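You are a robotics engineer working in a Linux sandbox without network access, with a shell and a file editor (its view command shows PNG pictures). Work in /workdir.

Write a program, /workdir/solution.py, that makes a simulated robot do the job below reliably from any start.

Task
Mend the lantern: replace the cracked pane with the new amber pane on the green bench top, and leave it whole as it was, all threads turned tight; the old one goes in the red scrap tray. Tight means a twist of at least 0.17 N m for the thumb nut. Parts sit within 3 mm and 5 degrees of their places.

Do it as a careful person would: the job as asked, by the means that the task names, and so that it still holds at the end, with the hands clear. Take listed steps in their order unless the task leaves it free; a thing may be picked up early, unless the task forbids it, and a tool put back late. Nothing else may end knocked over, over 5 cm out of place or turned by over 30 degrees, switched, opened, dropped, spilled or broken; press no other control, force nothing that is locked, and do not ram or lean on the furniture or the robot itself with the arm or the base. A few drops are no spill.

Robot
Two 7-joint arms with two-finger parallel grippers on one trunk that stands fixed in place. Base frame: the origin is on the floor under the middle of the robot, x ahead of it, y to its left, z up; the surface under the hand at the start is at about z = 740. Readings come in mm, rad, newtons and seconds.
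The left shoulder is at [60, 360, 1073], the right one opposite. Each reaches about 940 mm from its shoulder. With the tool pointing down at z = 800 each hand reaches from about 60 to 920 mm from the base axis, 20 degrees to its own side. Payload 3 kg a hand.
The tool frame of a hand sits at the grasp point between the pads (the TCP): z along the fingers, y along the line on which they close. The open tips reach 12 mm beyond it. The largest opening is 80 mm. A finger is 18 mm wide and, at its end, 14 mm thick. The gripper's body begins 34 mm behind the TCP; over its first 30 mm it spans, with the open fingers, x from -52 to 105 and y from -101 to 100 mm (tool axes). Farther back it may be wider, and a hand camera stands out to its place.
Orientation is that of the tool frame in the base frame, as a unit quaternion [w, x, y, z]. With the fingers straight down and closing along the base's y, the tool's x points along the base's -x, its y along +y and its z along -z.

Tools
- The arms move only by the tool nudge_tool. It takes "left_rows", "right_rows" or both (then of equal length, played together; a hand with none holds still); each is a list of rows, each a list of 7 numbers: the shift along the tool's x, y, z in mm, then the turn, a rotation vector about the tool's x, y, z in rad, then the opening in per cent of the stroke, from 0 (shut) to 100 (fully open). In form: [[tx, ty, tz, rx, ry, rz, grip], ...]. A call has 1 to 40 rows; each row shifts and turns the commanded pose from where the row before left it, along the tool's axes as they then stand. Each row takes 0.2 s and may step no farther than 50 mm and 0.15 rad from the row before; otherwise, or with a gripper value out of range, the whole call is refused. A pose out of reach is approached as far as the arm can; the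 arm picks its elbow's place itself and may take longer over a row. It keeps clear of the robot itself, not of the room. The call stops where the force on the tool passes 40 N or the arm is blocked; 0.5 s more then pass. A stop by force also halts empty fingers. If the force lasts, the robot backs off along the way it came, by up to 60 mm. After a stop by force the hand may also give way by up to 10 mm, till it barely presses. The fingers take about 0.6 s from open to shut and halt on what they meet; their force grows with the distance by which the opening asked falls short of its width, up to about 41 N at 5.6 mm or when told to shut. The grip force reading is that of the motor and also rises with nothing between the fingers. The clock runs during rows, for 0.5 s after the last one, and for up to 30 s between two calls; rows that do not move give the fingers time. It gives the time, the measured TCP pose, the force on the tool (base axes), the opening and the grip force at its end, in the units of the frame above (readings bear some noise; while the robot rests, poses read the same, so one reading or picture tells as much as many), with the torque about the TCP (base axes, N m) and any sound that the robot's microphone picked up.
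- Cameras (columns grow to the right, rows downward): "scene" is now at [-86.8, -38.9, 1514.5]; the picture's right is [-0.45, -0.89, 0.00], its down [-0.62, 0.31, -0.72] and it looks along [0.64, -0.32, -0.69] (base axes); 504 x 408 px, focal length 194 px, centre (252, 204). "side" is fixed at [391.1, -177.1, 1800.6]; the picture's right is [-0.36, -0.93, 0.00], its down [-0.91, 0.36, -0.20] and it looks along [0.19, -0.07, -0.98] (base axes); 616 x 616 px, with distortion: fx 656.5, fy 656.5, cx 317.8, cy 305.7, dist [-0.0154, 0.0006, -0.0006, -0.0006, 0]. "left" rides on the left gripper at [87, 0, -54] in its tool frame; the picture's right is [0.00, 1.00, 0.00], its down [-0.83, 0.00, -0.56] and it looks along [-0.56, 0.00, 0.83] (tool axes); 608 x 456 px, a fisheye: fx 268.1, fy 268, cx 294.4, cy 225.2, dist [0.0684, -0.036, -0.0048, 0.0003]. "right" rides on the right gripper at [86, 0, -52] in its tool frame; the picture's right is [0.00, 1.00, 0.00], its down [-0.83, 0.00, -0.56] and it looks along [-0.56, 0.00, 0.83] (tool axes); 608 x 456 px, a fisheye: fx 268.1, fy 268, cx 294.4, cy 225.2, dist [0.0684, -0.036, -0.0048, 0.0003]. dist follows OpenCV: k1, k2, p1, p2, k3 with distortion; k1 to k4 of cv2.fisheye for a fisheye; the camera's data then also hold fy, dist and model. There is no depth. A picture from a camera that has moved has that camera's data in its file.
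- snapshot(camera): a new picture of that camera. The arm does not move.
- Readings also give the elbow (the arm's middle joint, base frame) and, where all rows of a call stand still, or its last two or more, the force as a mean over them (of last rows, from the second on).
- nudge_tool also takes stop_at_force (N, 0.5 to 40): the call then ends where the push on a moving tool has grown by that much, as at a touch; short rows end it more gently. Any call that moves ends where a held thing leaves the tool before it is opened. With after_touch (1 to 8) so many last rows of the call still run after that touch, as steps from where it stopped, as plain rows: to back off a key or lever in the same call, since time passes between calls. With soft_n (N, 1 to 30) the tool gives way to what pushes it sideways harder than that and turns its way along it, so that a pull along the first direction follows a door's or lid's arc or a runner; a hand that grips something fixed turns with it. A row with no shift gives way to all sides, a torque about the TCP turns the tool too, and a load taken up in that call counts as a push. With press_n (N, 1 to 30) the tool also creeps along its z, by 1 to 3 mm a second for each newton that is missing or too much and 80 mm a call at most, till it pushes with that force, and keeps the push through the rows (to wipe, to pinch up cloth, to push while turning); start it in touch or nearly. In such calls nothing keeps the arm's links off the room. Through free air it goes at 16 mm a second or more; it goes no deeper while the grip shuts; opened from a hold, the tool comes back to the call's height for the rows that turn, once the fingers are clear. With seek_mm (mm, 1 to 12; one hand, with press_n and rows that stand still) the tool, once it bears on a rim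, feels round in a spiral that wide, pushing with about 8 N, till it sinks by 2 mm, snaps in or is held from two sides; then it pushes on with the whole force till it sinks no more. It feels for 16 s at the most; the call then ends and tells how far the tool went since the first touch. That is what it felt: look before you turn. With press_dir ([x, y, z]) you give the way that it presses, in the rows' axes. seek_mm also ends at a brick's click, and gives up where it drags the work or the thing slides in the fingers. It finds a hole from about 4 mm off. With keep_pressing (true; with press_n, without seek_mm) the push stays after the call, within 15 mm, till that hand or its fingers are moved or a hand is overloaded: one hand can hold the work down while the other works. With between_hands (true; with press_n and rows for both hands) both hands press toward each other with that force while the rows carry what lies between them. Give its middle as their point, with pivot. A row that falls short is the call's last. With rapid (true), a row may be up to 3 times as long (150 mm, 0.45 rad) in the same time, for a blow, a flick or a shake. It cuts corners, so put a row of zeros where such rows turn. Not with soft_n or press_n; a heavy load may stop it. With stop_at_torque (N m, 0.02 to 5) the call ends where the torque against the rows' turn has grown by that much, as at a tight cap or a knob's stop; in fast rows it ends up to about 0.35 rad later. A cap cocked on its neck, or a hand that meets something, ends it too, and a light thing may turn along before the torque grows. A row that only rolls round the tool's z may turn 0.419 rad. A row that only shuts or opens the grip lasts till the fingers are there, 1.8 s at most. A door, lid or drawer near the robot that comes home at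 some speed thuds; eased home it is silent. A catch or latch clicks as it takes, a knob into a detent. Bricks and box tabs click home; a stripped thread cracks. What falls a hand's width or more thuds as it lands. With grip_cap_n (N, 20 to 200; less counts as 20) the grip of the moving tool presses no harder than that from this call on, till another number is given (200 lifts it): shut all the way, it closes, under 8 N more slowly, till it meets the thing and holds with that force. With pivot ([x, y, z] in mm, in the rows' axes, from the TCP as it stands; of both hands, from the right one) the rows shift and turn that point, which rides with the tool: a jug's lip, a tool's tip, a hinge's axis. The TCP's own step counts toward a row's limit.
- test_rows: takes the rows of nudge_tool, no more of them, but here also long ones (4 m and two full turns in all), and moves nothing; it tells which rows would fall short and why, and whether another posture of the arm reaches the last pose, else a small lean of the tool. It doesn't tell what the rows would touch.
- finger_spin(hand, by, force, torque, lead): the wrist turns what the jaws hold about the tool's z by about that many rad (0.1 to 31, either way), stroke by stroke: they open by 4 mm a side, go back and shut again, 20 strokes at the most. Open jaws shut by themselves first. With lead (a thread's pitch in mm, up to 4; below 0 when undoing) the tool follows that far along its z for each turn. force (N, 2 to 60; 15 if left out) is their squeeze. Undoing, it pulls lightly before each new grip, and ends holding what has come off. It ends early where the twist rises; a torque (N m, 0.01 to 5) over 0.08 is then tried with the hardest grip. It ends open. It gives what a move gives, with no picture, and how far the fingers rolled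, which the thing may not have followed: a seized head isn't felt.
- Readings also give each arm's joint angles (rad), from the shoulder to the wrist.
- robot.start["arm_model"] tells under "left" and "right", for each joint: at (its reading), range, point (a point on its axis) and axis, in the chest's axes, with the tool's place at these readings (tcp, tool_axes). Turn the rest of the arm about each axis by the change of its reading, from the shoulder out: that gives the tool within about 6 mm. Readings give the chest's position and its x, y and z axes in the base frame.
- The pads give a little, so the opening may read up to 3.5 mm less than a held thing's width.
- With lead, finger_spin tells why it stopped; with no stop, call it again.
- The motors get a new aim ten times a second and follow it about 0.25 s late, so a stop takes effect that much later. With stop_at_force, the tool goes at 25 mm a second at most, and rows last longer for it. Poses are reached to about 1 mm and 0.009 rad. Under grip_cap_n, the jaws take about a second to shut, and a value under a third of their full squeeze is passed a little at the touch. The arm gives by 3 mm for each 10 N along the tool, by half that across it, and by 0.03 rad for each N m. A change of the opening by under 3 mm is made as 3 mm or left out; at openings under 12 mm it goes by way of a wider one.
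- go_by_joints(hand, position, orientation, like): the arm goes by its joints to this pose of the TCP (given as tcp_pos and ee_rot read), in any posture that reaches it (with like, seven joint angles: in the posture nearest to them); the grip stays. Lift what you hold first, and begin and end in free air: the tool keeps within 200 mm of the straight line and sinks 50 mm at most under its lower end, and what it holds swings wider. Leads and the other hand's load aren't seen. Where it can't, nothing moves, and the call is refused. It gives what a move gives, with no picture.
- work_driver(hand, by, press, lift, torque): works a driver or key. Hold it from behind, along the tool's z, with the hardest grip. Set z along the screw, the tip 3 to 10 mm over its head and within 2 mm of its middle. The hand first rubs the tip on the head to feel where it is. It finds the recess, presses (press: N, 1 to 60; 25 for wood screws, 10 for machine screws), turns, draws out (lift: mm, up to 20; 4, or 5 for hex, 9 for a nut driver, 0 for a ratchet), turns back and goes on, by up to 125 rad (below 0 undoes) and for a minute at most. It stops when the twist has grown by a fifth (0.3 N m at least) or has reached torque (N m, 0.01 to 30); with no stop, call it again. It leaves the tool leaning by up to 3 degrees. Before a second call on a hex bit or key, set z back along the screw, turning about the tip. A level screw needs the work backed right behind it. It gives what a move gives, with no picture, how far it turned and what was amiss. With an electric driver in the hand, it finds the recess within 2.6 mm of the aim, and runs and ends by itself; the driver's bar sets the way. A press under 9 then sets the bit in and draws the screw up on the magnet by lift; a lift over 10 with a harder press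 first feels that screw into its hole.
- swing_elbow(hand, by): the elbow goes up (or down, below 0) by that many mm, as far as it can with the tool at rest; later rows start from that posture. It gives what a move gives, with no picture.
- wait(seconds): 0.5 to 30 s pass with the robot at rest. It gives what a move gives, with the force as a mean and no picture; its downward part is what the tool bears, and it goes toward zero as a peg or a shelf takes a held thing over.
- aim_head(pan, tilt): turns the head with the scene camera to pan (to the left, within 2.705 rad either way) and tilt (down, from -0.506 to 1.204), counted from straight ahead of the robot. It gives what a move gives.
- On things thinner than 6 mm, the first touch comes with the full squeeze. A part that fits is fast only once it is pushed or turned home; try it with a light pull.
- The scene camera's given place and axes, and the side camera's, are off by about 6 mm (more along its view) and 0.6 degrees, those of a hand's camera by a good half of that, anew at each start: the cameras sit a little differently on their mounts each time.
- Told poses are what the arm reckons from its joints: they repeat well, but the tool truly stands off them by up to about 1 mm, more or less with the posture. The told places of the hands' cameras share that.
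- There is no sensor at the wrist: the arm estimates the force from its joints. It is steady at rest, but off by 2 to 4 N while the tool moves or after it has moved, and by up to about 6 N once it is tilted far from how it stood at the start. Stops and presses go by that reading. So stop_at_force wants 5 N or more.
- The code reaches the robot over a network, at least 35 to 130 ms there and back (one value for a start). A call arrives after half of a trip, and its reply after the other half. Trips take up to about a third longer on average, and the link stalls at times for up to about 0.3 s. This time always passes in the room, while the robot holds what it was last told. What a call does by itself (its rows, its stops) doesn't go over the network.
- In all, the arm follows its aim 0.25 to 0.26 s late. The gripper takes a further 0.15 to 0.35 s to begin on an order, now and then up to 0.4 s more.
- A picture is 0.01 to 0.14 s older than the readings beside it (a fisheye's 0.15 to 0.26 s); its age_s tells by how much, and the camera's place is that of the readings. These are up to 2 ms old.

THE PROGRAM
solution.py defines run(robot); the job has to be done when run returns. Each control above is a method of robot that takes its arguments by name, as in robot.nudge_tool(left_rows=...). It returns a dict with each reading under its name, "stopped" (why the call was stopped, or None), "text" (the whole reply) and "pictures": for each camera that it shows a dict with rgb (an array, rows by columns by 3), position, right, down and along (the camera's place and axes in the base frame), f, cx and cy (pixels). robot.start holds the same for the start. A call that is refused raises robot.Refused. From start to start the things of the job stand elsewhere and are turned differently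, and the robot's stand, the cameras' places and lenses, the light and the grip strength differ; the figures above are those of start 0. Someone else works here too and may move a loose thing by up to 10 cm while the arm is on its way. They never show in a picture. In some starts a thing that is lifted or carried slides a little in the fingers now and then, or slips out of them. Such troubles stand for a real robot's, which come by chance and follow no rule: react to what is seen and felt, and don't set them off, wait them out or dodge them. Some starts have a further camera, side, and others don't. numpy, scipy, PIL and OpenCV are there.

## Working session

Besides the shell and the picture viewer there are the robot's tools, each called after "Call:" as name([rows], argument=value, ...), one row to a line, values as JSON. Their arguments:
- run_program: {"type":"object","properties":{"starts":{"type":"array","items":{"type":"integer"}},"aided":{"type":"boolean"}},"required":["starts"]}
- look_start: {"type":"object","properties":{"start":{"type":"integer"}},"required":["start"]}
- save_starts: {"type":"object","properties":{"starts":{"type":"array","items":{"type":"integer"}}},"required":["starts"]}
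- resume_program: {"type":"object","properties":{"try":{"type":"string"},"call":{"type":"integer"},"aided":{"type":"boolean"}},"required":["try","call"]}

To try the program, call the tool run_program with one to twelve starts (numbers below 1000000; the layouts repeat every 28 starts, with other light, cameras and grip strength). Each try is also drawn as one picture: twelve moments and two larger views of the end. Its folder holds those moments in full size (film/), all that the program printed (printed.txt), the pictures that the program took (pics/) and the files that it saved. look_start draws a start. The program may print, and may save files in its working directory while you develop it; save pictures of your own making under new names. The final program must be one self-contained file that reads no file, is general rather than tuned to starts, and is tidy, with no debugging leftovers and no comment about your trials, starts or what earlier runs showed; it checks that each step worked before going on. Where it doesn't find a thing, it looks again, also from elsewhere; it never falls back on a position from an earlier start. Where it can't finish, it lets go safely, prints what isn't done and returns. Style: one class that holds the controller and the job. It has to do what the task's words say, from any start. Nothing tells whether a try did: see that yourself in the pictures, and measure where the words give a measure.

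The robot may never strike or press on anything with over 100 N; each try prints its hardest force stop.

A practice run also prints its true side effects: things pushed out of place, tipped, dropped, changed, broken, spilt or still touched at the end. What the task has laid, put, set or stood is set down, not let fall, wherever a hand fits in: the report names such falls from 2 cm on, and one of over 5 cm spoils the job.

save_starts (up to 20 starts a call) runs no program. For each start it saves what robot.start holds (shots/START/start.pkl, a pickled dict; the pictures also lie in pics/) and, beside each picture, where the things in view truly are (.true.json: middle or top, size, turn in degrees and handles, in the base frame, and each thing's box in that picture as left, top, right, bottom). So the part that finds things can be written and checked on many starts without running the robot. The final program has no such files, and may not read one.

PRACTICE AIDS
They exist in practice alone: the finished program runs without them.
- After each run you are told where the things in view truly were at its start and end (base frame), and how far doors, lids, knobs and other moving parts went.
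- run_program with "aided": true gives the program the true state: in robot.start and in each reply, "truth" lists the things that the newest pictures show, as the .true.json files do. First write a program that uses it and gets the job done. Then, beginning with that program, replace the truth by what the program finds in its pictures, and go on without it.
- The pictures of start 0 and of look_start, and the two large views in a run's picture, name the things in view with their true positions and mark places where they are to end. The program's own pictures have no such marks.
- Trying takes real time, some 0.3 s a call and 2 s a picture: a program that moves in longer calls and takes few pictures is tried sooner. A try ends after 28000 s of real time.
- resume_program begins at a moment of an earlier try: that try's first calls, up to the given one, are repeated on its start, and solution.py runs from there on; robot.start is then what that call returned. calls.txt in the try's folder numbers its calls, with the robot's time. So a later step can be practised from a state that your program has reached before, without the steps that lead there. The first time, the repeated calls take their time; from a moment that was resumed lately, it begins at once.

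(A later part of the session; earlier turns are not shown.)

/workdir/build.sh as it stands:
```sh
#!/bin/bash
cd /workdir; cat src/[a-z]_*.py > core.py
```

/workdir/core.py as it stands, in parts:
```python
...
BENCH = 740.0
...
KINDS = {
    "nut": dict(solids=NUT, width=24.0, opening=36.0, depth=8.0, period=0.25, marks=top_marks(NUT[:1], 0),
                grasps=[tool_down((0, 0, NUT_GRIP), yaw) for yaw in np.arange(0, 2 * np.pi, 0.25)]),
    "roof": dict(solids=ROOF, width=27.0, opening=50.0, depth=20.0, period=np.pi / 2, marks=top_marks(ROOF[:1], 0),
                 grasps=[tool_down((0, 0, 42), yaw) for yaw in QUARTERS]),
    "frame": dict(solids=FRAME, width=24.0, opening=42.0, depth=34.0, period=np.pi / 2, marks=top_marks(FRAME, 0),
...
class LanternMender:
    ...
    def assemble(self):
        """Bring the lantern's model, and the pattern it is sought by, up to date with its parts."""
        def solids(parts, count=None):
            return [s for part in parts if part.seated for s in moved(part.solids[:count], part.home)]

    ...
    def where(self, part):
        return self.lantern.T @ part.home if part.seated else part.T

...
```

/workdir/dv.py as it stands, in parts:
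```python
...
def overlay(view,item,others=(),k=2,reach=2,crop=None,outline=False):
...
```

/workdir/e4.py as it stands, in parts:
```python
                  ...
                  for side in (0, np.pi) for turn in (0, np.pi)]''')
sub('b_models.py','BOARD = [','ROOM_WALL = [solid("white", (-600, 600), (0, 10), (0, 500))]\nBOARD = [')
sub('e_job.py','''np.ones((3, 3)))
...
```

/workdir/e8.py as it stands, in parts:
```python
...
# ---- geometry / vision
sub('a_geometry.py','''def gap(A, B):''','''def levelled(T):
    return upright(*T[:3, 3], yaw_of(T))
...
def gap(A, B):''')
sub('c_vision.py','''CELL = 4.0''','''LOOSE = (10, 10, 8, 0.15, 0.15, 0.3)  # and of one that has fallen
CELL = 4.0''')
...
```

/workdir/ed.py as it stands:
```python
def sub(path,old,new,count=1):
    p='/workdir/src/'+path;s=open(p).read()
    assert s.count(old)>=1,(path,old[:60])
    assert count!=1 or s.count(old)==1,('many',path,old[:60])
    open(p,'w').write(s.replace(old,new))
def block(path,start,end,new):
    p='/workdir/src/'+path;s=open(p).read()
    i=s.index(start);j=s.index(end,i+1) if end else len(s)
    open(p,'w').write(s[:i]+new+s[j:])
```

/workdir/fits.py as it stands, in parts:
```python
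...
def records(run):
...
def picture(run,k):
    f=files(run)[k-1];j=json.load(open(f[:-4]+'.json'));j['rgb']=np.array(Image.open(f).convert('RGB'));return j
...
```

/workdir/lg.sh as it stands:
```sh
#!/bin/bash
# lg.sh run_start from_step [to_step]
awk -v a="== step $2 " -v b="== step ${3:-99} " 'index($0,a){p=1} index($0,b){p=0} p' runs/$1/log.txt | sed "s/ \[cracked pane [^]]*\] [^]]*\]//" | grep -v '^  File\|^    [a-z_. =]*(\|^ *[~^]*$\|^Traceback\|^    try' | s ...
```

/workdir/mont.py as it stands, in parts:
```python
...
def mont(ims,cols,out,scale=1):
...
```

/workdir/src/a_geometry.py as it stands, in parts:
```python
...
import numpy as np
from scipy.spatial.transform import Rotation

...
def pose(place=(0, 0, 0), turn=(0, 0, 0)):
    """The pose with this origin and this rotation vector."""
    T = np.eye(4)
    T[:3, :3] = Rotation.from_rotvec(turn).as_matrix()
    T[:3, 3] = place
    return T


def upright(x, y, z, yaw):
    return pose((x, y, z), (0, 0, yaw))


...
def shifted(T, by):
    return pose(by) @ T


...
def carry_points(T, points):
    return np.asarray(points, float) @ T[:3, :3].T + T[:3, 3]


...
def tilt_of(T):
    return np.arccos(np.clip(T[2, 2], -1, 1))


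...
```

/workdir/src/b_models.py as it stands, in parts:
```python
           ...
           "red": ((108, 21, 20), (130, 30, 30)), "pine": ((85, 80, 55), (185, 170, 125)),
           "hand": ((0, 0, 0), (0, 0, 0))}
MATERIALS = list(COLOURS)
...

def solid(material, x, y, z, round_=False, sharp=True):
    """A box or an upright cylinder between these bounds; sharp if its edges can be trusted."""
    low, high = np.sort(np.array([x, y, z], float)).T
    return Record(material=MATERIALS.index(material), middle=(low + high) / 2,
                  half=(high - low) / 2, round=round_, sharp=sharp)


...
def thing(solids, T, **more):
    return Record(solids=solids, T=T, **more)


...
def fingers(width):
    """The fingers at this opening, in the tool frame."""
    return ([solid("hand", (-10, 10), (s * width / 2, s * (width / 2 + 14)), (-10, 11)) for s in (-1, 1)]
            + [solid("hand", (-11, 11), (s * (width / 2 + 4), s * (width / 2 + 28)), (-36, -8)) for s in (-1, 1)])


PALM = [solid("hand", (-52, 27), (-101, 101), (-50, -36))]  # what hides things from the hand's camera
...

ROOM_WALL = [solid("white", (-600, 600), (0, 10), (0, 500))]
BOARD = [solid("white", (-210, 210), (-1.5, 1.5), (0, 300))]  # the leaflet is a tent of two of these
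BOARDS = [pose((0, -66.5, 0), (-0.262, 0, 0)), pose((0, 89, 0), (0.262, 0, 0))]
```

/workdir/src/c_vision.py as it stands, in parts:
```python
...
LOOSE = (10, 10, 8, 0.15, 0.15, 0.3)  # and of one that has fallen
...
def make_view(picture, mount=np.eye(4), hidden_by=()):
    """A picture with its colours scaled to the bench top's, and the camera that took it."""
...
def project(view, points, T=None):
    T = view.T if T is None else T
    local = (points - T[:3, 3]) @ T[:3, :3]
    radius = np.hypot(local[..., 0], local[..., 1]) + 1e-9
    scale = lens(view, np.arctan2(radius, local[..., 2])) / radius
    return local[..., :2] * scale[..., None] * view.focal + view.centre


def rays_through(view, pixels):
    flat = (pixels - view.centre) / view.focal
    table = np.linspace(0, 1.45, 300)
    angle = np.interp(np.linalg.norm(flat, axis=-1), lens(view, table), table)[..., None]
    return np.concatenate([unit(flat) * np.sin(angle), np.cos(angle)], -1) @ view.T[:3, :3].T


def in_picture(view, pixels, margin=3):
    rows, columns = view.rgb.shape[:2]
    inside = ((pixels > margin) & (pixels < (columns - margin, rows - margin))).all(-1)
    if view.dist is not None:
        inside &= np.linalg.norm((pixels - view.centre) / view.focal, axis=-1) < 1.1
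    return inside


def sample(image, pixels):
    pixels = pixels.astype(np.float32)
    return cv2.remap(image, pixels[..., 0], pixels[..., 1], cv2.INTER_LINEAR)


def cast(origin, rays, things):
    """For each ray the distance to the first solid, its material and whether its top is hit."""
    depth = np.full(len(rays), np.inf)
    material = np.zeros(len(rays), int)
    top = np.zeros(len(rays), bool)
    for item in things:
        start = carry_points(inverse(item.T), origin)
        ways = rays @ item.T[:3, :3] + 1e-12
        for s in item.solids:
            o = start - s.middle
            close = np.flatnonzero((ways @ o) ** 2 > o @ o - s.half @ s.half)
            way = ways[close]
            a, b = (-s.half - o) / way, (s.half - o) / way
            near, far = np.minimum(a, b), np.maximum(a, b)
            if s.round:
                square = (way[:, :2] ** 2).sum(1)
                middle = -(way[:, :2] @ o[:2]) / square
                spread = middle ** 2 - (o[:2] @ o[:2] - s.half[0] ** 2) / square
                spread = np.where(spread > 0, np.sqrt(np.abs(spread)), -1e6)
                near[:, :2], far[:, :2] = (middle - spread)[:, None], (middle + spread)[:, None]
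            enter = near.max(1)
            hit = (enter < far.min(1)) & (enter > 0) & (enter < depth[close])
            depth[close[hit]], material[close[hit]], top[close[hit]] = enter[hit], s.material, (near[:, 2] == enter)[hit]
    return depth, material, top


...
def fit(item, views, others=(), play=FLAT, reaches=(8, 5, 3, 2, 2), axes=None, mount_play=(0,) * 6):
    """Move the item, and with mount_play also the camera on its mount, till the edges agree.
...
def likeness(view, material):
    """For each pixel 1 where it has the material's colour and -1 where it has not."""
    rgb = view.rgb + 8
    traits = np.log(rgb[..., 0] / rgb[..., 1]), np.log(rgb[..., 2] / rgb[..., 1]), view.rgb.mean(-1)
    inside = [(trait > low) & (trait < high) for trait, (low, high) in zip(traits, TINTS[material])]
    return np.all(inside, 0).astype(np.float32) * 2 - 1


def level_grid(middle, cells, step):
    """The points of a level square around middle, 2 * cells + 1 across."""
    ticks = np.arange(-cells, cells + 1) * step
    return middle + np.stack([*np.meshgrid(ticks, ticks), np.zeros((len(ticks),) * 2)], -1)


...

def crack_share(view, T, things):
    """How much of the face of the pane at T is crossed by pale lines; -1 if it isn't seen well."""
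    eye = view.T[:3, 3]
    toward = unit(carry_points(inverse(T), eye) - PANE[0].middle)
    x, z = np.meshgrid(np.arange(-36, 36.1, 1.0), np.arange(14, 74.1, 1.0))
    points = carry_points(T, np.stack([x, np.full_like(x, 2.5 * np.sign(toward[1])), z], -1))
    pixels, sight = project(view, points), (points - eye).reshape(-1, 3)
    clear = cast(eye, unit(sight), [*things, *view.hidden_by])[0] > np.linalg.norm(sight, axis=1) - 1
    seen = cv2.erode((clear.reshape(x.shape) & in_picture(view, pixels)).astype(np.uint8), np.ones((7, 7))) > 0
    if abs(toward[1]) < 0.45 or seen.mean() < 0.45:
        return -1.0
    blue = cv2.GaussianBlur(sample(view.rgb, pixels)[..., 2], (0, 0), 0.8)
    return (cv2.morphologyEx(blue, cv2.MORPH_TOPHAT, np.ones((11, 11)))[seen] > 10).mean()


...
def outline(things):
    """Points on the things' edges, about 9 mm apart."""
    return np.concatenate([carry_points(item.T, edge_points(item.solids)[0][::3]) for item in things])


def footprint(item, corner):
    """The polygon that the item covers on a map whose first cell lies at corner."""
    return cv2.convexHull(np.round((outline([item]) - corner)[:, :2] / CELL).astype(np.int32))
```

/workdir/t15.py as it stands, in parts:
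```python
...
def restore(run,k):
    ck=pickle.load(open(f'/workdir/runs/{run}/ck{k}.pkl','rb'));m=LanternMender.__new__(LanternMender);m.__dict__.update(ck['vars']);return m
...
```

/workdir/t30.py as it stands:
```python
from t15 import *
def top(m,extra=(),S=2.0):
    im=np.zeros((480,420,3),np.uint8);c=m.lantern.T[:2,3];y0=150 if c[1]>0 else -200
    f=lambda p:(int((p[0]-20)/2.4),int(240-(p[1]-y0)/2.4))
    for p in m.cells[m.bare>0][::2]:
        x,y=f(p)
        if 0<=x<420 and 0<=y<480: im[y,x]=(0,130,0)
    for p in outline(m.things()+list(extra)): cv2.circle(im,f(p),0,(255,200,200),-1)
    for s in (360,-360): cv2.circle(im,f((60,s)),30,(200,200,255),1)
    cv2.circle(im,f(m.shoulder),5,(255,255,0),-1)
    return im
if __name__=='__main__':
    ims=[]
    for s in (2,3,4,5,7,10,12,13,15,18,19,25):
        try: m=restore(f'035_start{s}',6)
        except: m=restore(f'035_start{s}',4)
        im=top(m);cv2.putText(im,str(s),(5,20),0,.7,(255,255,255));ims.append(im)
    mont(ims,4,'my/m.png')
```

Call:
resume_program(try="036_start7", call=160, aided=true)

```text
start 7: the program ran to its end; ended at 408 s after 32 calls; force stops 1, the hardest at 40 N; side effects: none; picture: runs/043_start7/film.png
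truly, at the start (base frame, mm): white lantern middle [422.0, -163.0, 807.0], turned -131.0 degrees; amber pane middle [461.0, -197.0, 795.0], turned -131.0 degrees; amber pane middle [456.0, -124.0, 795.0], turned -41.0 degrees; amber pane middle [387.0, -202.0, 795.0], turned -41.0 degrees; amber pane middle [520.0, -505.0, 791.0], turned -90.0 degrees; lantern frame middle [422.0, -163.0, 847.0], turned -131.0 degrees; lantern roof middle [422.0, -163.0, 878.0], turned -131.0 degrees; thumb nut middle [417.0, -89.0, 871.0], turned -131.0 degrees; thumb nut middle [426.0, -236.0, 871.0], turned -131.0 degrees; cracked pane middle [382.0, -129.0, 795.0], turned -131.0 degrees; red scrap tray top [392.0, -396.0, 744.0], turned 174.0 degrees; leaflet middle [686.0, -42.0, 885.0], turned -93.0 degrees; red scrap tray middle [392.0, -396.0, 752.0], turned 174.0 degrees
truly, at the end (base frame, mm): white lantern middle [421.0, -162.0, 807.0], turned -131.0 degrees; amber pane middle [461.0, -197.0, 795.0], turned -131.0 degrees; amber pane middle [456.0, -123.0, 795.0], turned -41.0 degrees; amber pane middle [387.0, -202.0, 795.0], turned -41.0 degrees; amber pane middle [455.0, -542.0, 742.0], turned -90.0 degrees; lantern frame middle [606.0, -363.0, 747.0], turned -120.0 degrees; lantern roof middle [493.0, 22.0, 764.0], turned 135.0 degrees; thumb nut middle [526.0, -266.0, 751.0], turned 41.0 degrees; thumb nut middle [318.0, -75.0, 751.0], turned -126.0 degrees; cracked pane middle [394.0, -386.0, 746.0], turned 174.0 degrees; red scrap tray top [392.0, -396.0, 744.0], turned 174.0 degrees; red scrap tray middle [392.0, -396.0, 752.0], turned 174.0 degrees; mold half middle [377.0, -960.0, 763.0], turned -88.0 degrees; mold half middle [309.0, -959.0, 763.0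], turned -96.0 degrees
The lantern is mended.
```

```bash
cd /workdir; for r in 042 043; do W=150 ./lg.sh ${r}_start7 6 | grep -v "snap\|SF" ; done
```

```text
== step 6 x call 147 t 403 real 0 cpu 0
  #148 [404] 1  p[410.7, 103.8, 803.3] F[1.0, -0.3, 0.0] Mz-0.02 w59.6 q7 0.496
   TRUE [amber pane [420.0, 97.0, 742.0] 45.0 90]
  #150 [405] 3  p[403.6, 112.8, 795.6] F[1.4, 0.1, 1.2] Mz0.06 w59.6 q7 0.52
  #151 [406] 3  p[403.9, 113.0, 770.8] F[0.0, 0.2, 2.2] Mz0.14 w59.6 q7 0.541
z0 1.4415783640329665 0.08 60 8 2
  #154 [411] 2  p[404.2, 112.8, 756.1] F[-0.6, 1.0, 3.9] Mz0.09 w59.6 q7 0.548
  #155 [413] 7  p[411.2, 105.7, 756.4] F[-1.8, 1.7, 2.3] Mz0.15 w59.6 q7 0.532
   TRUE [amber pane [422.0, 95.0, 742.0] 45.0 90] [lantern roof [497.0, 18.0, 764.0] 135.0 0]
  #157 [416] 9  p[417.3, 99.7, 764.1] F[-1.5, 1.4, 0.5] Mz0.11 w59.6 q7 0.511
   TRUE [amber pane [424.0, 92.0, 742.0] 45.0 90] [lantern roof [500.0, 16.0, 764.0] 135.0 0]
  #159 [417] 4  p[417.5, 100.7, 759.3] F[-0.5, -0.2, 9.3] Mz0.11 w59.3 q7 0.51
  #160 [419] 8  p[404.7, 112.3, 759.7] F[0.9, -0.5, 4.5] Mz0.19 w59.6 q7 0.541
  #161 [420] 2  p[404.7, 112.3, 798.8] F[-1.1, 1.0, 0.6] Mz0.06 w59.6 q7 0.508
   TRUE [amber pane [411.0, 104.0, 742.0] 45.0 90] [lantern roof [500.0, 16.0, 764.0] 135.0 0]
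  #163 [422] 4  p[366.4, 148.4, 793.2] F[0.8, -1.7, 1.5] Mz0.06 w0.0 q7 0.529
  #164 [423] 3  p[366.4, 147.9, 768.0] F[-0.8, 0.8, 1.4] Mz0.09 w0.0 q7 0.546
z0 0.4999999999999318 0 0 8 2
  #167 [428] 2  p[366.5, 148.7, 752.4] F[-0.4, 0.1, 1.8] Mz0.02 w0.0 q7 0.552
  #168 [430] 7  p[373.7, 141.9, 752.4] F[-1.1, 0.1, 1.1] Mz-0.01 w0.0 q7 0.536
   TRUE [amber pane [414.0, 102.0, 742.0] 45.0 90] [lantern roof [500.0, 16.0, 764.0] 135.0 0]
  #170 [433] 9  p[379.6, 135.7, 760.1] F[-0.2, 0.3, 0.7] Mz0.14 w0.0 q7 0.517
   TRUE [amber pane [417.0, 99.0, 742.0] 45.0 90] [lantern roof [500.0, 16.0, 764.0] 135.0 0]
  #172 [434] 4  p[380.2, 136.3, 756.9] F[-1.1, -2.4, 12.3] Mz0.12 w0.0 q7 0.524
  #173 [436] 8  p[367.1, 148.8, 757.1] F[2.2, -2.5, 6.3] Mz0.09 w0.0 q7 0.548
  #174 [437] 2  p[366.4, 148.4, 794.7] F[-0.2, 0.4, 0.9] Mz0.08 w0.0 q7 0.518
   TRUE [amber pane [404.0, 111.0, 742.0] 45.0 90] [lantern roof [500.0, 16.0, 764.0] 135.0 0]
== end call 175 t 437 real 29 cpu 1
== step 6 x call 147 t 361 real 0 cpu 0
  #148 [366] 19  p[439.5, -581.0, 782.2] F[-0.1, 1.5, 1.9] Mz0.07 w55.7 q7 -0.079
  #151 [372] 3 {'press_n': 8} p[440.2, -581.5, 757.0] F[-1.7, 0.6, 7.3] Mz0.15 w55.4 q7 -0.024
  #152 [373] 6 {'press_n': 8} p[452.1, -542.6, 757.3] F[-0.9, -3.2, 9.5] Mz0.14 w55.4 q7 0.089
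  #153 [375] 5  p[451.3, -540.7, 814.5] F[0.2, 0.7, 0.0] Mz0.09 w55.7 q7 -0.098
   TRUE [amber pane [453.0, -543.0, 742.0] -90.0 90]
  #155 [378] 14  p[430.2, -542.9, 796.1] F[0.3, 1.1, 1.8] Mz0.19 w59.6 q7 -1.368
  #156 [380] 3  p[429.8, -542.9, 771.1] F[0.1, 0.6, 2.8] Mz0.07 w59.6 q7 -1.246
z0 1.6415783640328983 0.08 60 0.5 4
  #159 [384] 2  p[430.5, -543.3, 755.9] F[-0.7, 0.7, 2.3] Mz0.23 w59.6 q7 -1.166
  #160 [387] 8  p[440.9, -543.3, 756.1] F[-7.1, -0.8, 3.8] Mz0.03 w60.5 q7 -1.182
   TRUE [amber pane [455.0, -543.0, 742.0] -90.0 90]
  #162 [389] 7  p[441.0, -543.0, 763.2] F[-4.8, 0.1, 1.0] Mz-0.12 w60.5 q7 -1.215
   TRUE [amber pane [455.0, -543.0, 746.0] -90.0 95]
  #164 [390] 4  p[440.8, -542.9, 756.0] F[-6.6, 0.5, 4.1] Mz0.31 w60.5 q7 -1.183
  #165 [392] 6  p[430.8, -543.1, 759.7] F[0.3, 2.1, 3.0] Mz0.11 w59.6 q7 -1.185
  #166 [393] 2  p[430.7, -543.1, 798.9] F[1.0, -0.9, 0.8] Mz0.17 w59.6 q7 -1.382
   TRUE [amber pane [455.0, -542.0, 742.0] -90.0 90]
  #168 [395] 3  p[391.9, -542.1, 793.5] F[0.1, 2.3, 2.9] Mz0.1 w0.0 q7 -1.436
  #169 [396] 3  p[391.9, -541.5, 768.8] F[-0.6, -0.1, 2.2] Mz0.0 w0.0 q7 -1.312
z0 0.3 0 0 0.5 3
  #171 [400] 2  p[391.5, -542.0, 752.7] F[-0.1, 0.9, 1.7] Mz0.01 w0.0 q7 -1.222 stops so far: 1, the hardest at 40 N
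  #172 [402] 7  p[398.7, -542.2, 753.1] F[-13.9, -1.1, 4.7] Mz0.0 w0.0 q7 -1.234 stops so far: 1, the hardest at 40 N
   TRUE [amber pane [455.0, -542.0, 742.0] -90.0 90]
  #174 [404] 7  p[398.6, -542.0, 759.3] F[-13.2, -2.1, 1.4] Mz-0.14 w0.0 q7 -1.267 stops so far: 1, the hardest at 40 N
   TRUE [amber pane [455.0, -542.0, 746.0] -90.0 94]
  #176 [405] 4  p[398.7, -541.9, 752.8] F[-12.9, 0.7, 7.7] Mz0.13 w0.0 q7 -1.237 stops so far: 1, the hardest at 40 N
  #177 [407] 5  p[391.2, -541.9, 755.8] F[1.4, 0.3, 0.2] Mz0.0 w0.0 q7 -1.239 stops so far: 1, the hardest at 40 N
  #178 [408] 2  p[390.8, -542.0, 795.1] F[0.7, 0.8, 1.8] Mz0.09 w0.0 q7 -1.459 stops so far: 1, the hardest at 40 N
   TRUE [amber pane [455.0, -542.0, 742.0] -90.0 90]
== end call 179 t 408 real 33 cpu 1
```

```bash
cd /workdir; cp -r src src_035; cat > e10.py <<'E'
from ed import *
sub('a_geometry.py','from scipy.spatial.transform import Rotation','from scipy.optimize import differential_evolution\nfrom scipy.spatial.transform import Rotation')
sub('b_models.py','''           "hand": ((0, 0, 0), (0, 0, 0))}''','''           "motley": ((125, 128, 127), (125, 128, 127)), "hand": ((0, 0, 0), (0, 0, 0))}''')
sub('b_models.py','ROOM_WALL = [solid("white"','ROOM_WALL = [solid("motley"')
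sub('b_models.py','BOARD = [solid("white"','BOARD = [solid("motley"')
sub('b_models.py','''

def solid(material''','''WARM = ("wood", "amber", "brass", "pine")  # these can be taken for each other


def solid(material''')
sub('c_vision.py','''        ways = rays @ item.T[:3, :3] + 1e-12
''','''        ways = rays @ item.T[:3, :3] + 1e-12
        upward = np.abs(item.T[2, :3]) > 0.7
''')
sub('c_vision.py','''            depth[close[hit]], material[close[hit]], top[close[hit]] = enter[hit], s.material, (near[:, 2] == enter)[hit]
''','''            at = close[hit]
            depth[at], material[at], top[at] = enter[hit], s.material, upward[near[hit].argmax(1)]
''')
sub('c_vision.py','''def crack_share(''','''def poll(view, solids, things, pixels):
    """The rays through these pixels, how far each runs free of the known things, and its vote:
    -1 if it doesn't show the solids' material, 1 if it does and nothing known explains that."""
    material, eye = MATERIALS[solids[0].material], view.T[:3, 3]
    rays = rays_through(view, pixels).reshape(-1, 3)
    depth, behind, _ = cast(eye, rays, [*things, *view.hidden_by])
    votes = (sample(likeness(view, material), pixels) * in_picture(view, pixels)).ravel()
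    alike = [MATERIALS.index(name) for name in ("hand", "motley", *(WARM if material in WARM else [material]))]
    votes[(votes > 0) & (np.isinf(depth) | np.isin(behind, alike))] = 0
    return Record(eye=eye, rays=rays, depth=depth, votes=votes)


def sightings(view, solids, things):
    """The places of patches that may be a stray part like this, the largest first."""
    rows, columns = view.rgb.shape[:2]
    pixels = np.stack(np.meshgrid(np.arange(0, columns, 2.0), np.arange(0, rows, 2.0)), -1)
    seen = poll(view, solids, things, pixels)
    patches = cv2.morphologyEx((seen.votes > 0).reshape(pixels.shape[:2]).astype(np.uint8), cv2.MORPH_OPEN, np.ones((3, 3)))
    labels = cv2.connectedComponents(cv2.dilate(patches, np.ones((3, 3))))[1].ravel() * patches.ravel()
    depth = np.where(labels > 0, seen.depth, 0)
    areas = np.bincount(labels, (2 * depth / view.focal[0]) ** 2) / size_of(solids) ** 2
    return [seen.eye + (seen.rays * depth[:, None])[labels == label].mean(0)
            for label in np.argsort(-areas) if 0.02 < areas[label] < 2]


def poll_around(view, solids, things, place):
    """A poll of the part of the view in which such a part at about this place would lie."""
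    step = size_of(solids) * view.focal[0] / np.linalg.norm(place - view.T[:3, 3]) / 20
    return poll(view, solids, things, project(view, place) + level_grid(0, 20, step)[..., :2])


def votes_for(item, polls):
    """The votes of the rays that meet the item."""
    return np.concatenate([p.votes[cast(p.eye, p.rays, [item])[0] < p.depth] for p in polls])


def tumbled_pose(solids, polls, place, floor, seed):
    """The pose near place and above floor, turned in any way, in which the solids win most votes."""
    points, size = outline([thing(solids, np.eye(4))]), size_of(solids)

    def placed(s):
        T = pose(turn=(s[3], s[4], 0)) @ upright(0, 0, 0, s[5])
        turned = carry_points(T, points)
        return shifted(T, (*(place[:2] + s[:2] - turned.mean(0)[:2]), floor + max(0, s[2]) - turned[:, 2].min()))

    lifted = place[2] - floor + 20
    bounds = [(-10 - size / 3, 10 + size / 3)] * 2 + [(-lifted, lifted), (-np.pi, np.pi), (-np.pi, np.pi), (0, np.pi)]
    return placed(differential_evolution(lambda s: -votes_for(thing(solids, placed(s)), polls).sum(), bounds,
                                         maxiter=30, popsize=8, tol=0.02, seed=seed, polish=False).x)


def crack_share(''')
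sub('c_vision.py','''def footprint(''','''def size_of(solids):
    """The diagonal of the box round the solids."""
    return np.linalg.norm(np.ptp(outline([thing(solids, np.eye(4))]), axis=0))


def footprint(''')
E
python e10.py && ./build.sh; cat > t31.py <<'E'
from t30 import *
def bench_of(m):
    middle, sides, angle = cv2.minAreaRect(m.cells[cv2.erode(m.bare, np.ones((7, 7))) > 0][:, :2].astype(np.float32))
    return thing([solid('bench',(-sides[0]/2-12,sides[0]/2+12),(-sides[1]/2-12,sides[1]/2+12),(-30,0))],upright(*middle,BENCH,np.radians(angle)))
def fixup(x):
    for it in x:
        for s in it.solids:
            if s.material==8 and s.half.max()<120: s.material=9
    return x
def case(run,k,name,ns):
    m=restore(run,k);part=getattr(m,name);part.seated=False;part.solids=KINDS[part.kind]['solids'];m.assemble()
    m.fixtures=[thing(BOARD if f.solids[0].half[0]<300 else ROOM_WALL,f.T) for f in m.fixtures]
    V={}
    for r in records(run):
        for v in r['views']:
            if v['n'] in ns and v['n'] not in V: V[v['n']]=make_view(picture(run,v['k']),v['mount'],[thing(PALM+fingers(part.opening),v['hidden_by'][0].T)])
    return m,part,list(V.values())
if __name__=='__main__':
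    m,part,V=case('035_start3',4,'frame',(124,126,128,130));print(len(V))
    things=m.things(but=part)+[bench_of(m)];ims=[]
    for v in V: t=time.time();print(np.round(sightings(v,part.solids,things)),time.time()-t)
    place=sightings(V[-1],part.solids,things)[0]
    polls=[poll_around(v,part.solids,things,place) for v in V]
    for seed in range(6):
        t=time.time();T=tumbled_pose(part.solids,polls,place,BENCH,seed);vs=votes_for(thing(part.solids,T),polls)
        f=fit(thing(part.solids,T),V,things[:-1],LOOSE);v2=votes_for(thing(part.solids,f.T),polls)
        print(f'{time.time()-t:.1f}s',carry_points(T,(0,0,7)),np.degrees(tilt_of(T)).round(),vs.sum(),len(vs),'fit',carry_points(f.T,(0,0,7)),np.degrees(tilt_of(f.T)).round(),round(f.share,2),f.count,v2.sum(),len(v2))
    for v in V:
        im=overlay(v,thing(part.solids,f.T),things,k=1,outline=True);ims.append(im)
    mont(ims,2,'my/m.png')
E
python t31.py
```

```text
4
[[ 409. -154.  752.]] 0.06194114685058594
[] 0.06996965408325195
[[345. -99. 766.]
 [357.  18. 745.]] 0.05968642234802246
[[ 367. -147.  745.]
 [ 445.  -19.  741.]
 [ 421. -159.  753.]] 0.05902981758117676
1.4s [ 408.403 -156.75   767.073] 16.0 5.216797 218 fit [ 409.824 -156.819  766.174] 18.0 0.2 120 1.7792969 221
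1.4s [ 373.547 -155.454  805.051] 71.0 101.20508 349 fit [ 375.888 -151.457  804.612] 67.0 0.64 524 124.17383 354
1.3s [ 378.869 -152.968  804.538] 113.0 118.447266 337 fit [ 375.905 -151.513  804.587] 113.0 0.65 526 125.17383 353
1.3s [ 416.036 -159.773  747.7  ] 179.0 13.138672 157 fit [ 413.394 -159.871  752.883] 173.0 0.25 123 9.353516 172
1.4s [ 375.285 -152.067  808.38 ] 116.0 66.11719 348 fit [ 376.154 -151.434  803.813] 112.0 0.33 251 114.98633 333
1.4s [ 384.478 -140.387  814.205] 119.0 13.423828 346 fit [ 385.621 -139.559  811.448] 118.0 0.15 119 7.8066406 340
```

View /workdir/my/m.png

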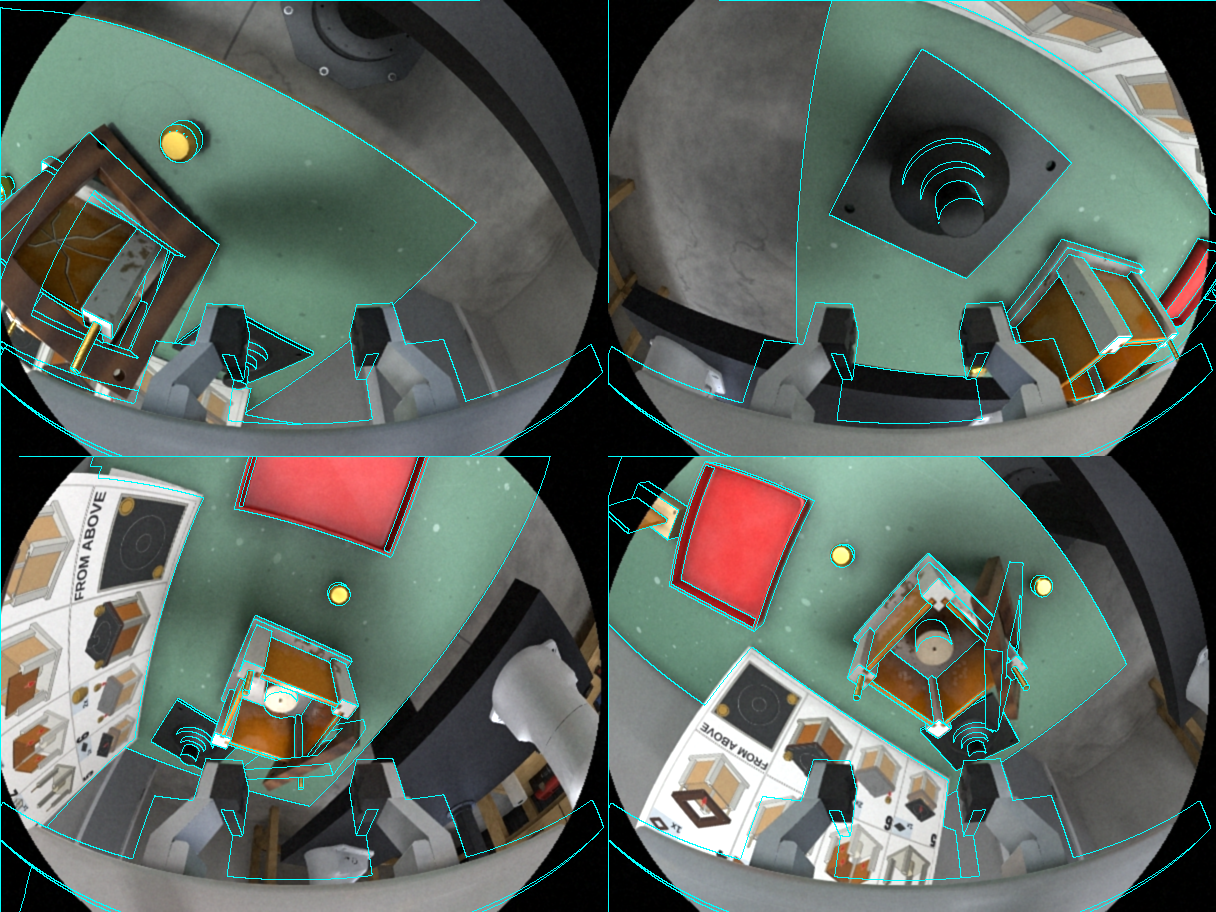

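```bash
cd /workdir; cat > t32.py <<'E'
from t31 import *
def votemap(v,solids,things):
    H,W=v.rgb.shape[:2];px=np.stack(np.meshgrid(np.arange(0,W,1.0),np.arange(0,H,1.0)),-1)
    p=poll(v,solids,things,px);x=p.votes.reshape(H,W);im=np.clip(v.rgb*1.3,0,255).astype(np.uint8)
    im[x>0.1]=(255,0,255);im[np.abs(x)<=0.1]//=3;return im
if __name__=='__main__':
    m,part,V=case('035_start3',4,'frame',(124,126,128,130))
    things=m.things(but=part)+[bench_of(m)]
    T=tumbled_pose(part.solids,[poll_around(v,part.solids,things,np.array([367,-147,745.])) for v in V],np.array([367,-147,745.]),BENCH,1);T=fit(thing(part.solids,T),V,things[:-1],LOOSE).T
    for v in V:
        H,W=v.rgb.shape[:2];px=np.stack(np.meshgrid(np.arange(0,W,1.0),np.arange(0,H,1.0)),-1).reshape(-1,2)
        d,mat,_=cast(v.T[:3,3],rays_through(v,px),[thing(part.solids,T),*things,*v.hidden_by]);k=cv2.erode((mat==2).reshape(H,W).astype(np.uint8),np.ones((5,5)))>0
        if k.sum()<20: continue
        c=v.rgb[k]+8;print(k.sum(),np.percentile(np.log(c[:,0]/c[:,1]),[5,25,50,75,95]),np.percentile(np.log(c[:,2]/c[:,1]),[5,25,50,75,95]),np.percentile(c.mean(1)-8,[5,50,95]))
    mont([votemap(v,part.solids,things) for v in (V[0],V[3])],2,'my/m.png')
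E
python t32.py
```

```text
18298 [0.179 0.217 0.242 0.266 0.304] [-0.306 -0.23  -0.184 -0.13  -0.079] [27.302 43.516 55.747]
1852 [-0.26   0.095  0.205  0.273  0.432] [-0.438 -0.264 -0.175 -0.135 -0.081] [23.969 40.494 92.412]
3106 [-0.156  0.12   0.267  0.312  0.404] [-0.543 -0.27  -0.221 -0.173 -0.035] [29.909 48.549 67.15 ]
```

View /workdir/my/m.png

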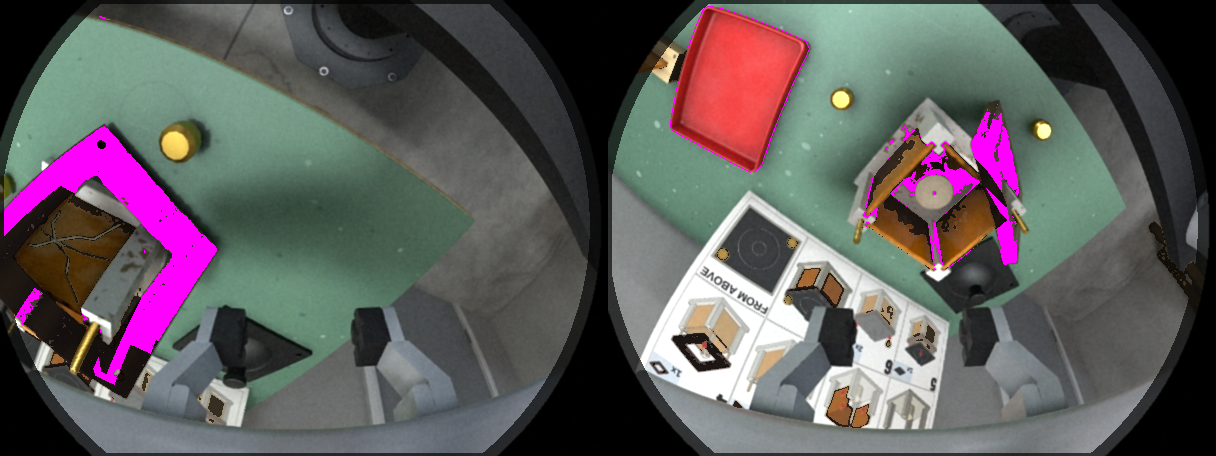

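```bash
cd /workdir; ls; ls src; wc -l src/*.py; cat src/a_geometry.py src/b_models.py
```

```text
__pycache__
build.sh
core.py
dev.py
dv.py
e1.py
e10.py
e2.py
e3.py
e4.py
e5.py
e6.py
e7.py
e8.py
e9.py
ed.py
fits.py
harness.py
layouts.py
lg.sh
mont.py
mv.py
my
pics
runs
shots
show.py
sm.py
solution.py
src
src_035
start0
stub.py
summ.py
t1.py
t10.py
t11.py
t12.py
t13.py
t14.py
t15.py
t16.py
t17.py
t18.py
t19.py
t2.py
t20.py
t21.py
t22.py
t23.py
t24.py
t3.py
t30.py
t31.py
t32.py
t4.py
t5.py
t6.py
t7.py
t8.py
t9.py
tw.py
tw2.py
xlib.py
xp.py
a_geometry.py
b_models.py
c_vision.py
d_job.py
e_job.py
f_job.py
   92 src/a_geometry.py
   76 src/b_models.py
  370 src/c_vision.py
  231 src/d_job.py
  258 src/e_job.py
  453 src/f_job.py
 1480 total
"""Mend the lantern: take it apart, swap the cracked pane and put it together again.

One arm does the work and looks with its own camera. Parts are found by their colours and then
placed exactly by fitting the edges of a small solid model to the pictures. Lengths are in mm,
angles in rad, and a pose is a 4 x 4 matrix in the base frame.
"""
from types import SimpleNamespace as Record

import cv2
import numpy as np
from scipy.optimize import differential_evolution
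from scipy.spatial.transform import Rotation

# ---------------------------------------------------------------------------------- poses

UP = np.array([0.0, 0.0, 1.0])


def pose(place=(0, 0, 0), turn=(0, 0, 0)):
    """The pose with this origin and this rotation vector."""
    T = np.eye(4)
    T[:3, :3] = Rotation.from_rotvec(turn).as_matrix()
    T[:3, 3] = place
    return T


def upright(x, y, z, yaw):
    return pose((x, y, z), (0, 0, yaw))


def tool_down(place, yaw):
    """The tool pointing down, its x (the camera's side) toward yaw."""
    return pose(place, (0, 0, yaw)) @ pose(turn=(np.pi, 0, 0))


def shifted(T, by):
    return pose(by) @ T


def raised(T, by):
    return shifted(T, (0, 0, by))


def at_height(T, z):
    return raised(T, z - T[2, 3])


def inverse(T):
    return np.linalg.inv(T)


def carry_points(T, points):
    return np.asarray(points, float) @ T[:3, :3].T + T[:3, 3]


def yaw_of(T):
    return np.arctan2(T[1, 0], T[0, 0])


def heading(yaw):
    return np.array([np.cos(yaw), np.sin(yaw), 0.0])


def bearing(vector):
    return np.arctan2(vector[1], vector[0])


def wrapped(angle, period=2 * np.pi):
    return (angle + period / 2) % period - period / 2


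def turn_between(A, B):
    """The rotation vector from A to B, in A's axes."""
    return Rotation.from_matrix(A[:3, :3].T @ B[:3, :3]).as_rotvec()


def levelled(T):
    return upright(*T[:3, 3], yaw_of(T))


def tilt_of(T):
    return np.arccos(np.clip(T[2, 2], -1, 1))


def gap(A, B):
    """The level distance between two poses."""
    return np.linalg.norm(A[:2, 3] - B[:2, 3])


def unit(vectors):
    return vectors / (np.linalg.norm(vectors, axis=-1, keepdims=True) + 1e-9)


# --------------------------------------------------------------------------------- models

# How the sides and the top of each material look, once the bench top is scaled to its colour here.
COLOURS = {"bench": ((92, 120, 105), (92, 120, 105)), "black": ((20, 20, 20), (38, 40, 40)),
           "wood": ((42, 33, 23), (88, 67, 56)), "white": ((125, 128, 127), (125, 128, 127)),
           "amber": ((100, 70, 28), (150, 95, 28)), "brass": ((45, 42, 12), (120, 100, 45)),
           "red": ((108, 21, 20), (130, 30, 30)), "pine": ((85, 80, 55), (185, 170, 125)),
           "motley": ((125, 128, 127), (125, 128, 127)), "hand": ((0, 0, 0), (0, 0, 0))}
MATERIALS = list(COLOURS)
PALETTE = np.array(list(COLOURS.values()), float)
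# The range of log(red / green), log(blue / green) and brightness in which each is recognised.
TINTS = {"bench": ((-0.5, -0.13), (-0.32, -0.03), (22, 175)), "black": ((-0.11, 0.13), (-0.13, 0.13), (0, 75)),
         "wood": ((0.12, 0.45), (-0.4, -0.06), (15, 110)), "white": ((-0.12, 0.14), (-0.14, 0.12), (80, 400)),
         "amber": ((0.2, 0.9), (-2.5, -0.42), (30, 220)), "brass": ((-0.05, 0.32), (-2.5, -0.42), (40, 400)),
         "red": ((0.5, 3.0), (-0.3, 0.3), (20, 200)), "pine": ((0.02, 0.25), (-0.45, -0.16), (105, 400))}
WARM = ("wood", "amber", "brass", "pine")  # these can be taken for each other


def solid(material, x, y, z, round_=False, sharp=True):
    """A box or an upright cylinder between these bounds; sharp if its edges can be trusted."""
    low, high = np.sort(np.array([x, y, z], float)).T
    return Record(material=MATERIALS.index(material), middle=(low + high) / 2,
                  half=(high - low) / 2, round=round_, sharp=sharp)


def rod(material, radius, z, x=0.0, y=0.0, sharp=True):
    return solid(material, (x - radius, x + radius), (y - radius, y + radius), z, True, sharp)


def moved(solids, T):
    """The solids in a pose that turns them by right angles only."""
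    return [Record(**{**vars(s), "middle": carry_points(T, s.middle), "half": np.abs(T[:3, :3]) @ s.half})
            for s in solids]


def thing(solids, T, **more):
    return Record(solids=solids, T=T, **more)


def ring(material, outer, inner, z):
    """Four bars around an opening; outer and inner are the half sizes in x and y."""
    return ([solid(material, (-outer[0], outer[0]), (s * inner[1], s * outer[1]), z) for s in (-1, 1)]
            + [solid(material, (s * inner[0], s * outer[0]), (-inner[1], inner[1]), z) for s in (-1, 1)])


def fingers(width):
    """The fingers at this opening, in the tool frame."""
    return ([solid("hand", (-10, 10), (s * width / 2, s * (width / 2 + 14)), (-10, 11)) for s in (-1, 1)]
            + [solid("hand", (-11, 11), (s * (width / 2 + 4), s * (width / 2 + 28)), (-36, -8)) for s in (-1, 1)])


PALM = [solid("hand", (-52, 27), (-101, 101), (-50, -36))]  # what hides things from the hand's camera
HAND = [solid("hand", (-25, 25), (-101, 101), (-100, -34)), solid("hand", (-52, 0), (-22, 22), (-100, -47)),
        solid("hand", (0, 72), (-22, 22), (-110, -68)), solid("hand", (70, 105), (-22, 22), (-100, -47)),
        rod("hand", 50, (-270, -100))]

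# Every part has its origin in the middle of its underside.
WALL = 52.0  # from the lantern's axis to its panes, and to its studs in x and y
PANE_TOP, POST_TOP, STUD_TOP = 87.0, 100.0, 134.0
SEAT = {"pane": 12.0, "frame": 100.0, "roof": 114.0, "nut": 120.0}  # heights in the lantern
STUDS = [(-WALL, -WALL), (WALL, WALL)]
POSTS = [solid("white", (a * 42, a * 62), (b * 42, b * 62), (12, POST_TOP)) for a in (-1, 1) for b in (-1, 1)]
BODY = [solid("white", (-68, 68), (-68, 68), (0, 12)), rod("white", 20, (12, 62), sharp=False), *POSTS,
        *[rod("brass", 3, (POST_TOP, STUD_TOP - 2), x, y) for x, y in STUDS]]
PANE = [solid("amber", (-46.5, 46.5), (-2.5, 2.5), (0, PANE_TOP))]
FRAME = ring("wood", (64, 64), (40, 40), (0, 14))
ROOF = [solid("black", (-64, 64), (-64, 64), (0, 6)), rod("black", 34, (6, 16), sharp=False),
        rod("black", 22, (16, 26), sharp=False), rod("black", 13.5, (26, 48), sharp=False)]
NUT = [rod("brass", 12.2, (8, 19)), rod("brass", 8, (0, 8)), rod("brass", 9, (21.9, 22))]
RACK = [solid("pine", (-61.5, 61.5), (-21.5, 21.5), (-8, 16))]
TRAY = ring("red", (85, 75), (81, 71), (0, 25)) + [solid("red", (-81, 81), (-71, 71), (0, 4), sharp=False)]

ROOM_WALL = [solid("motley", (-600, 600), (0, 10), (0, 500))]
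BOARD = [solid("motley", (-210, 210), (-1.5, 1.5), (0, 300))]  # the leaflet is a tent of two of these
BOARDS = [pose((0, -66.5, 0), (-0.262, 0, 0)), pose((0, 89, 0), (0.262, 0, 0))]
```

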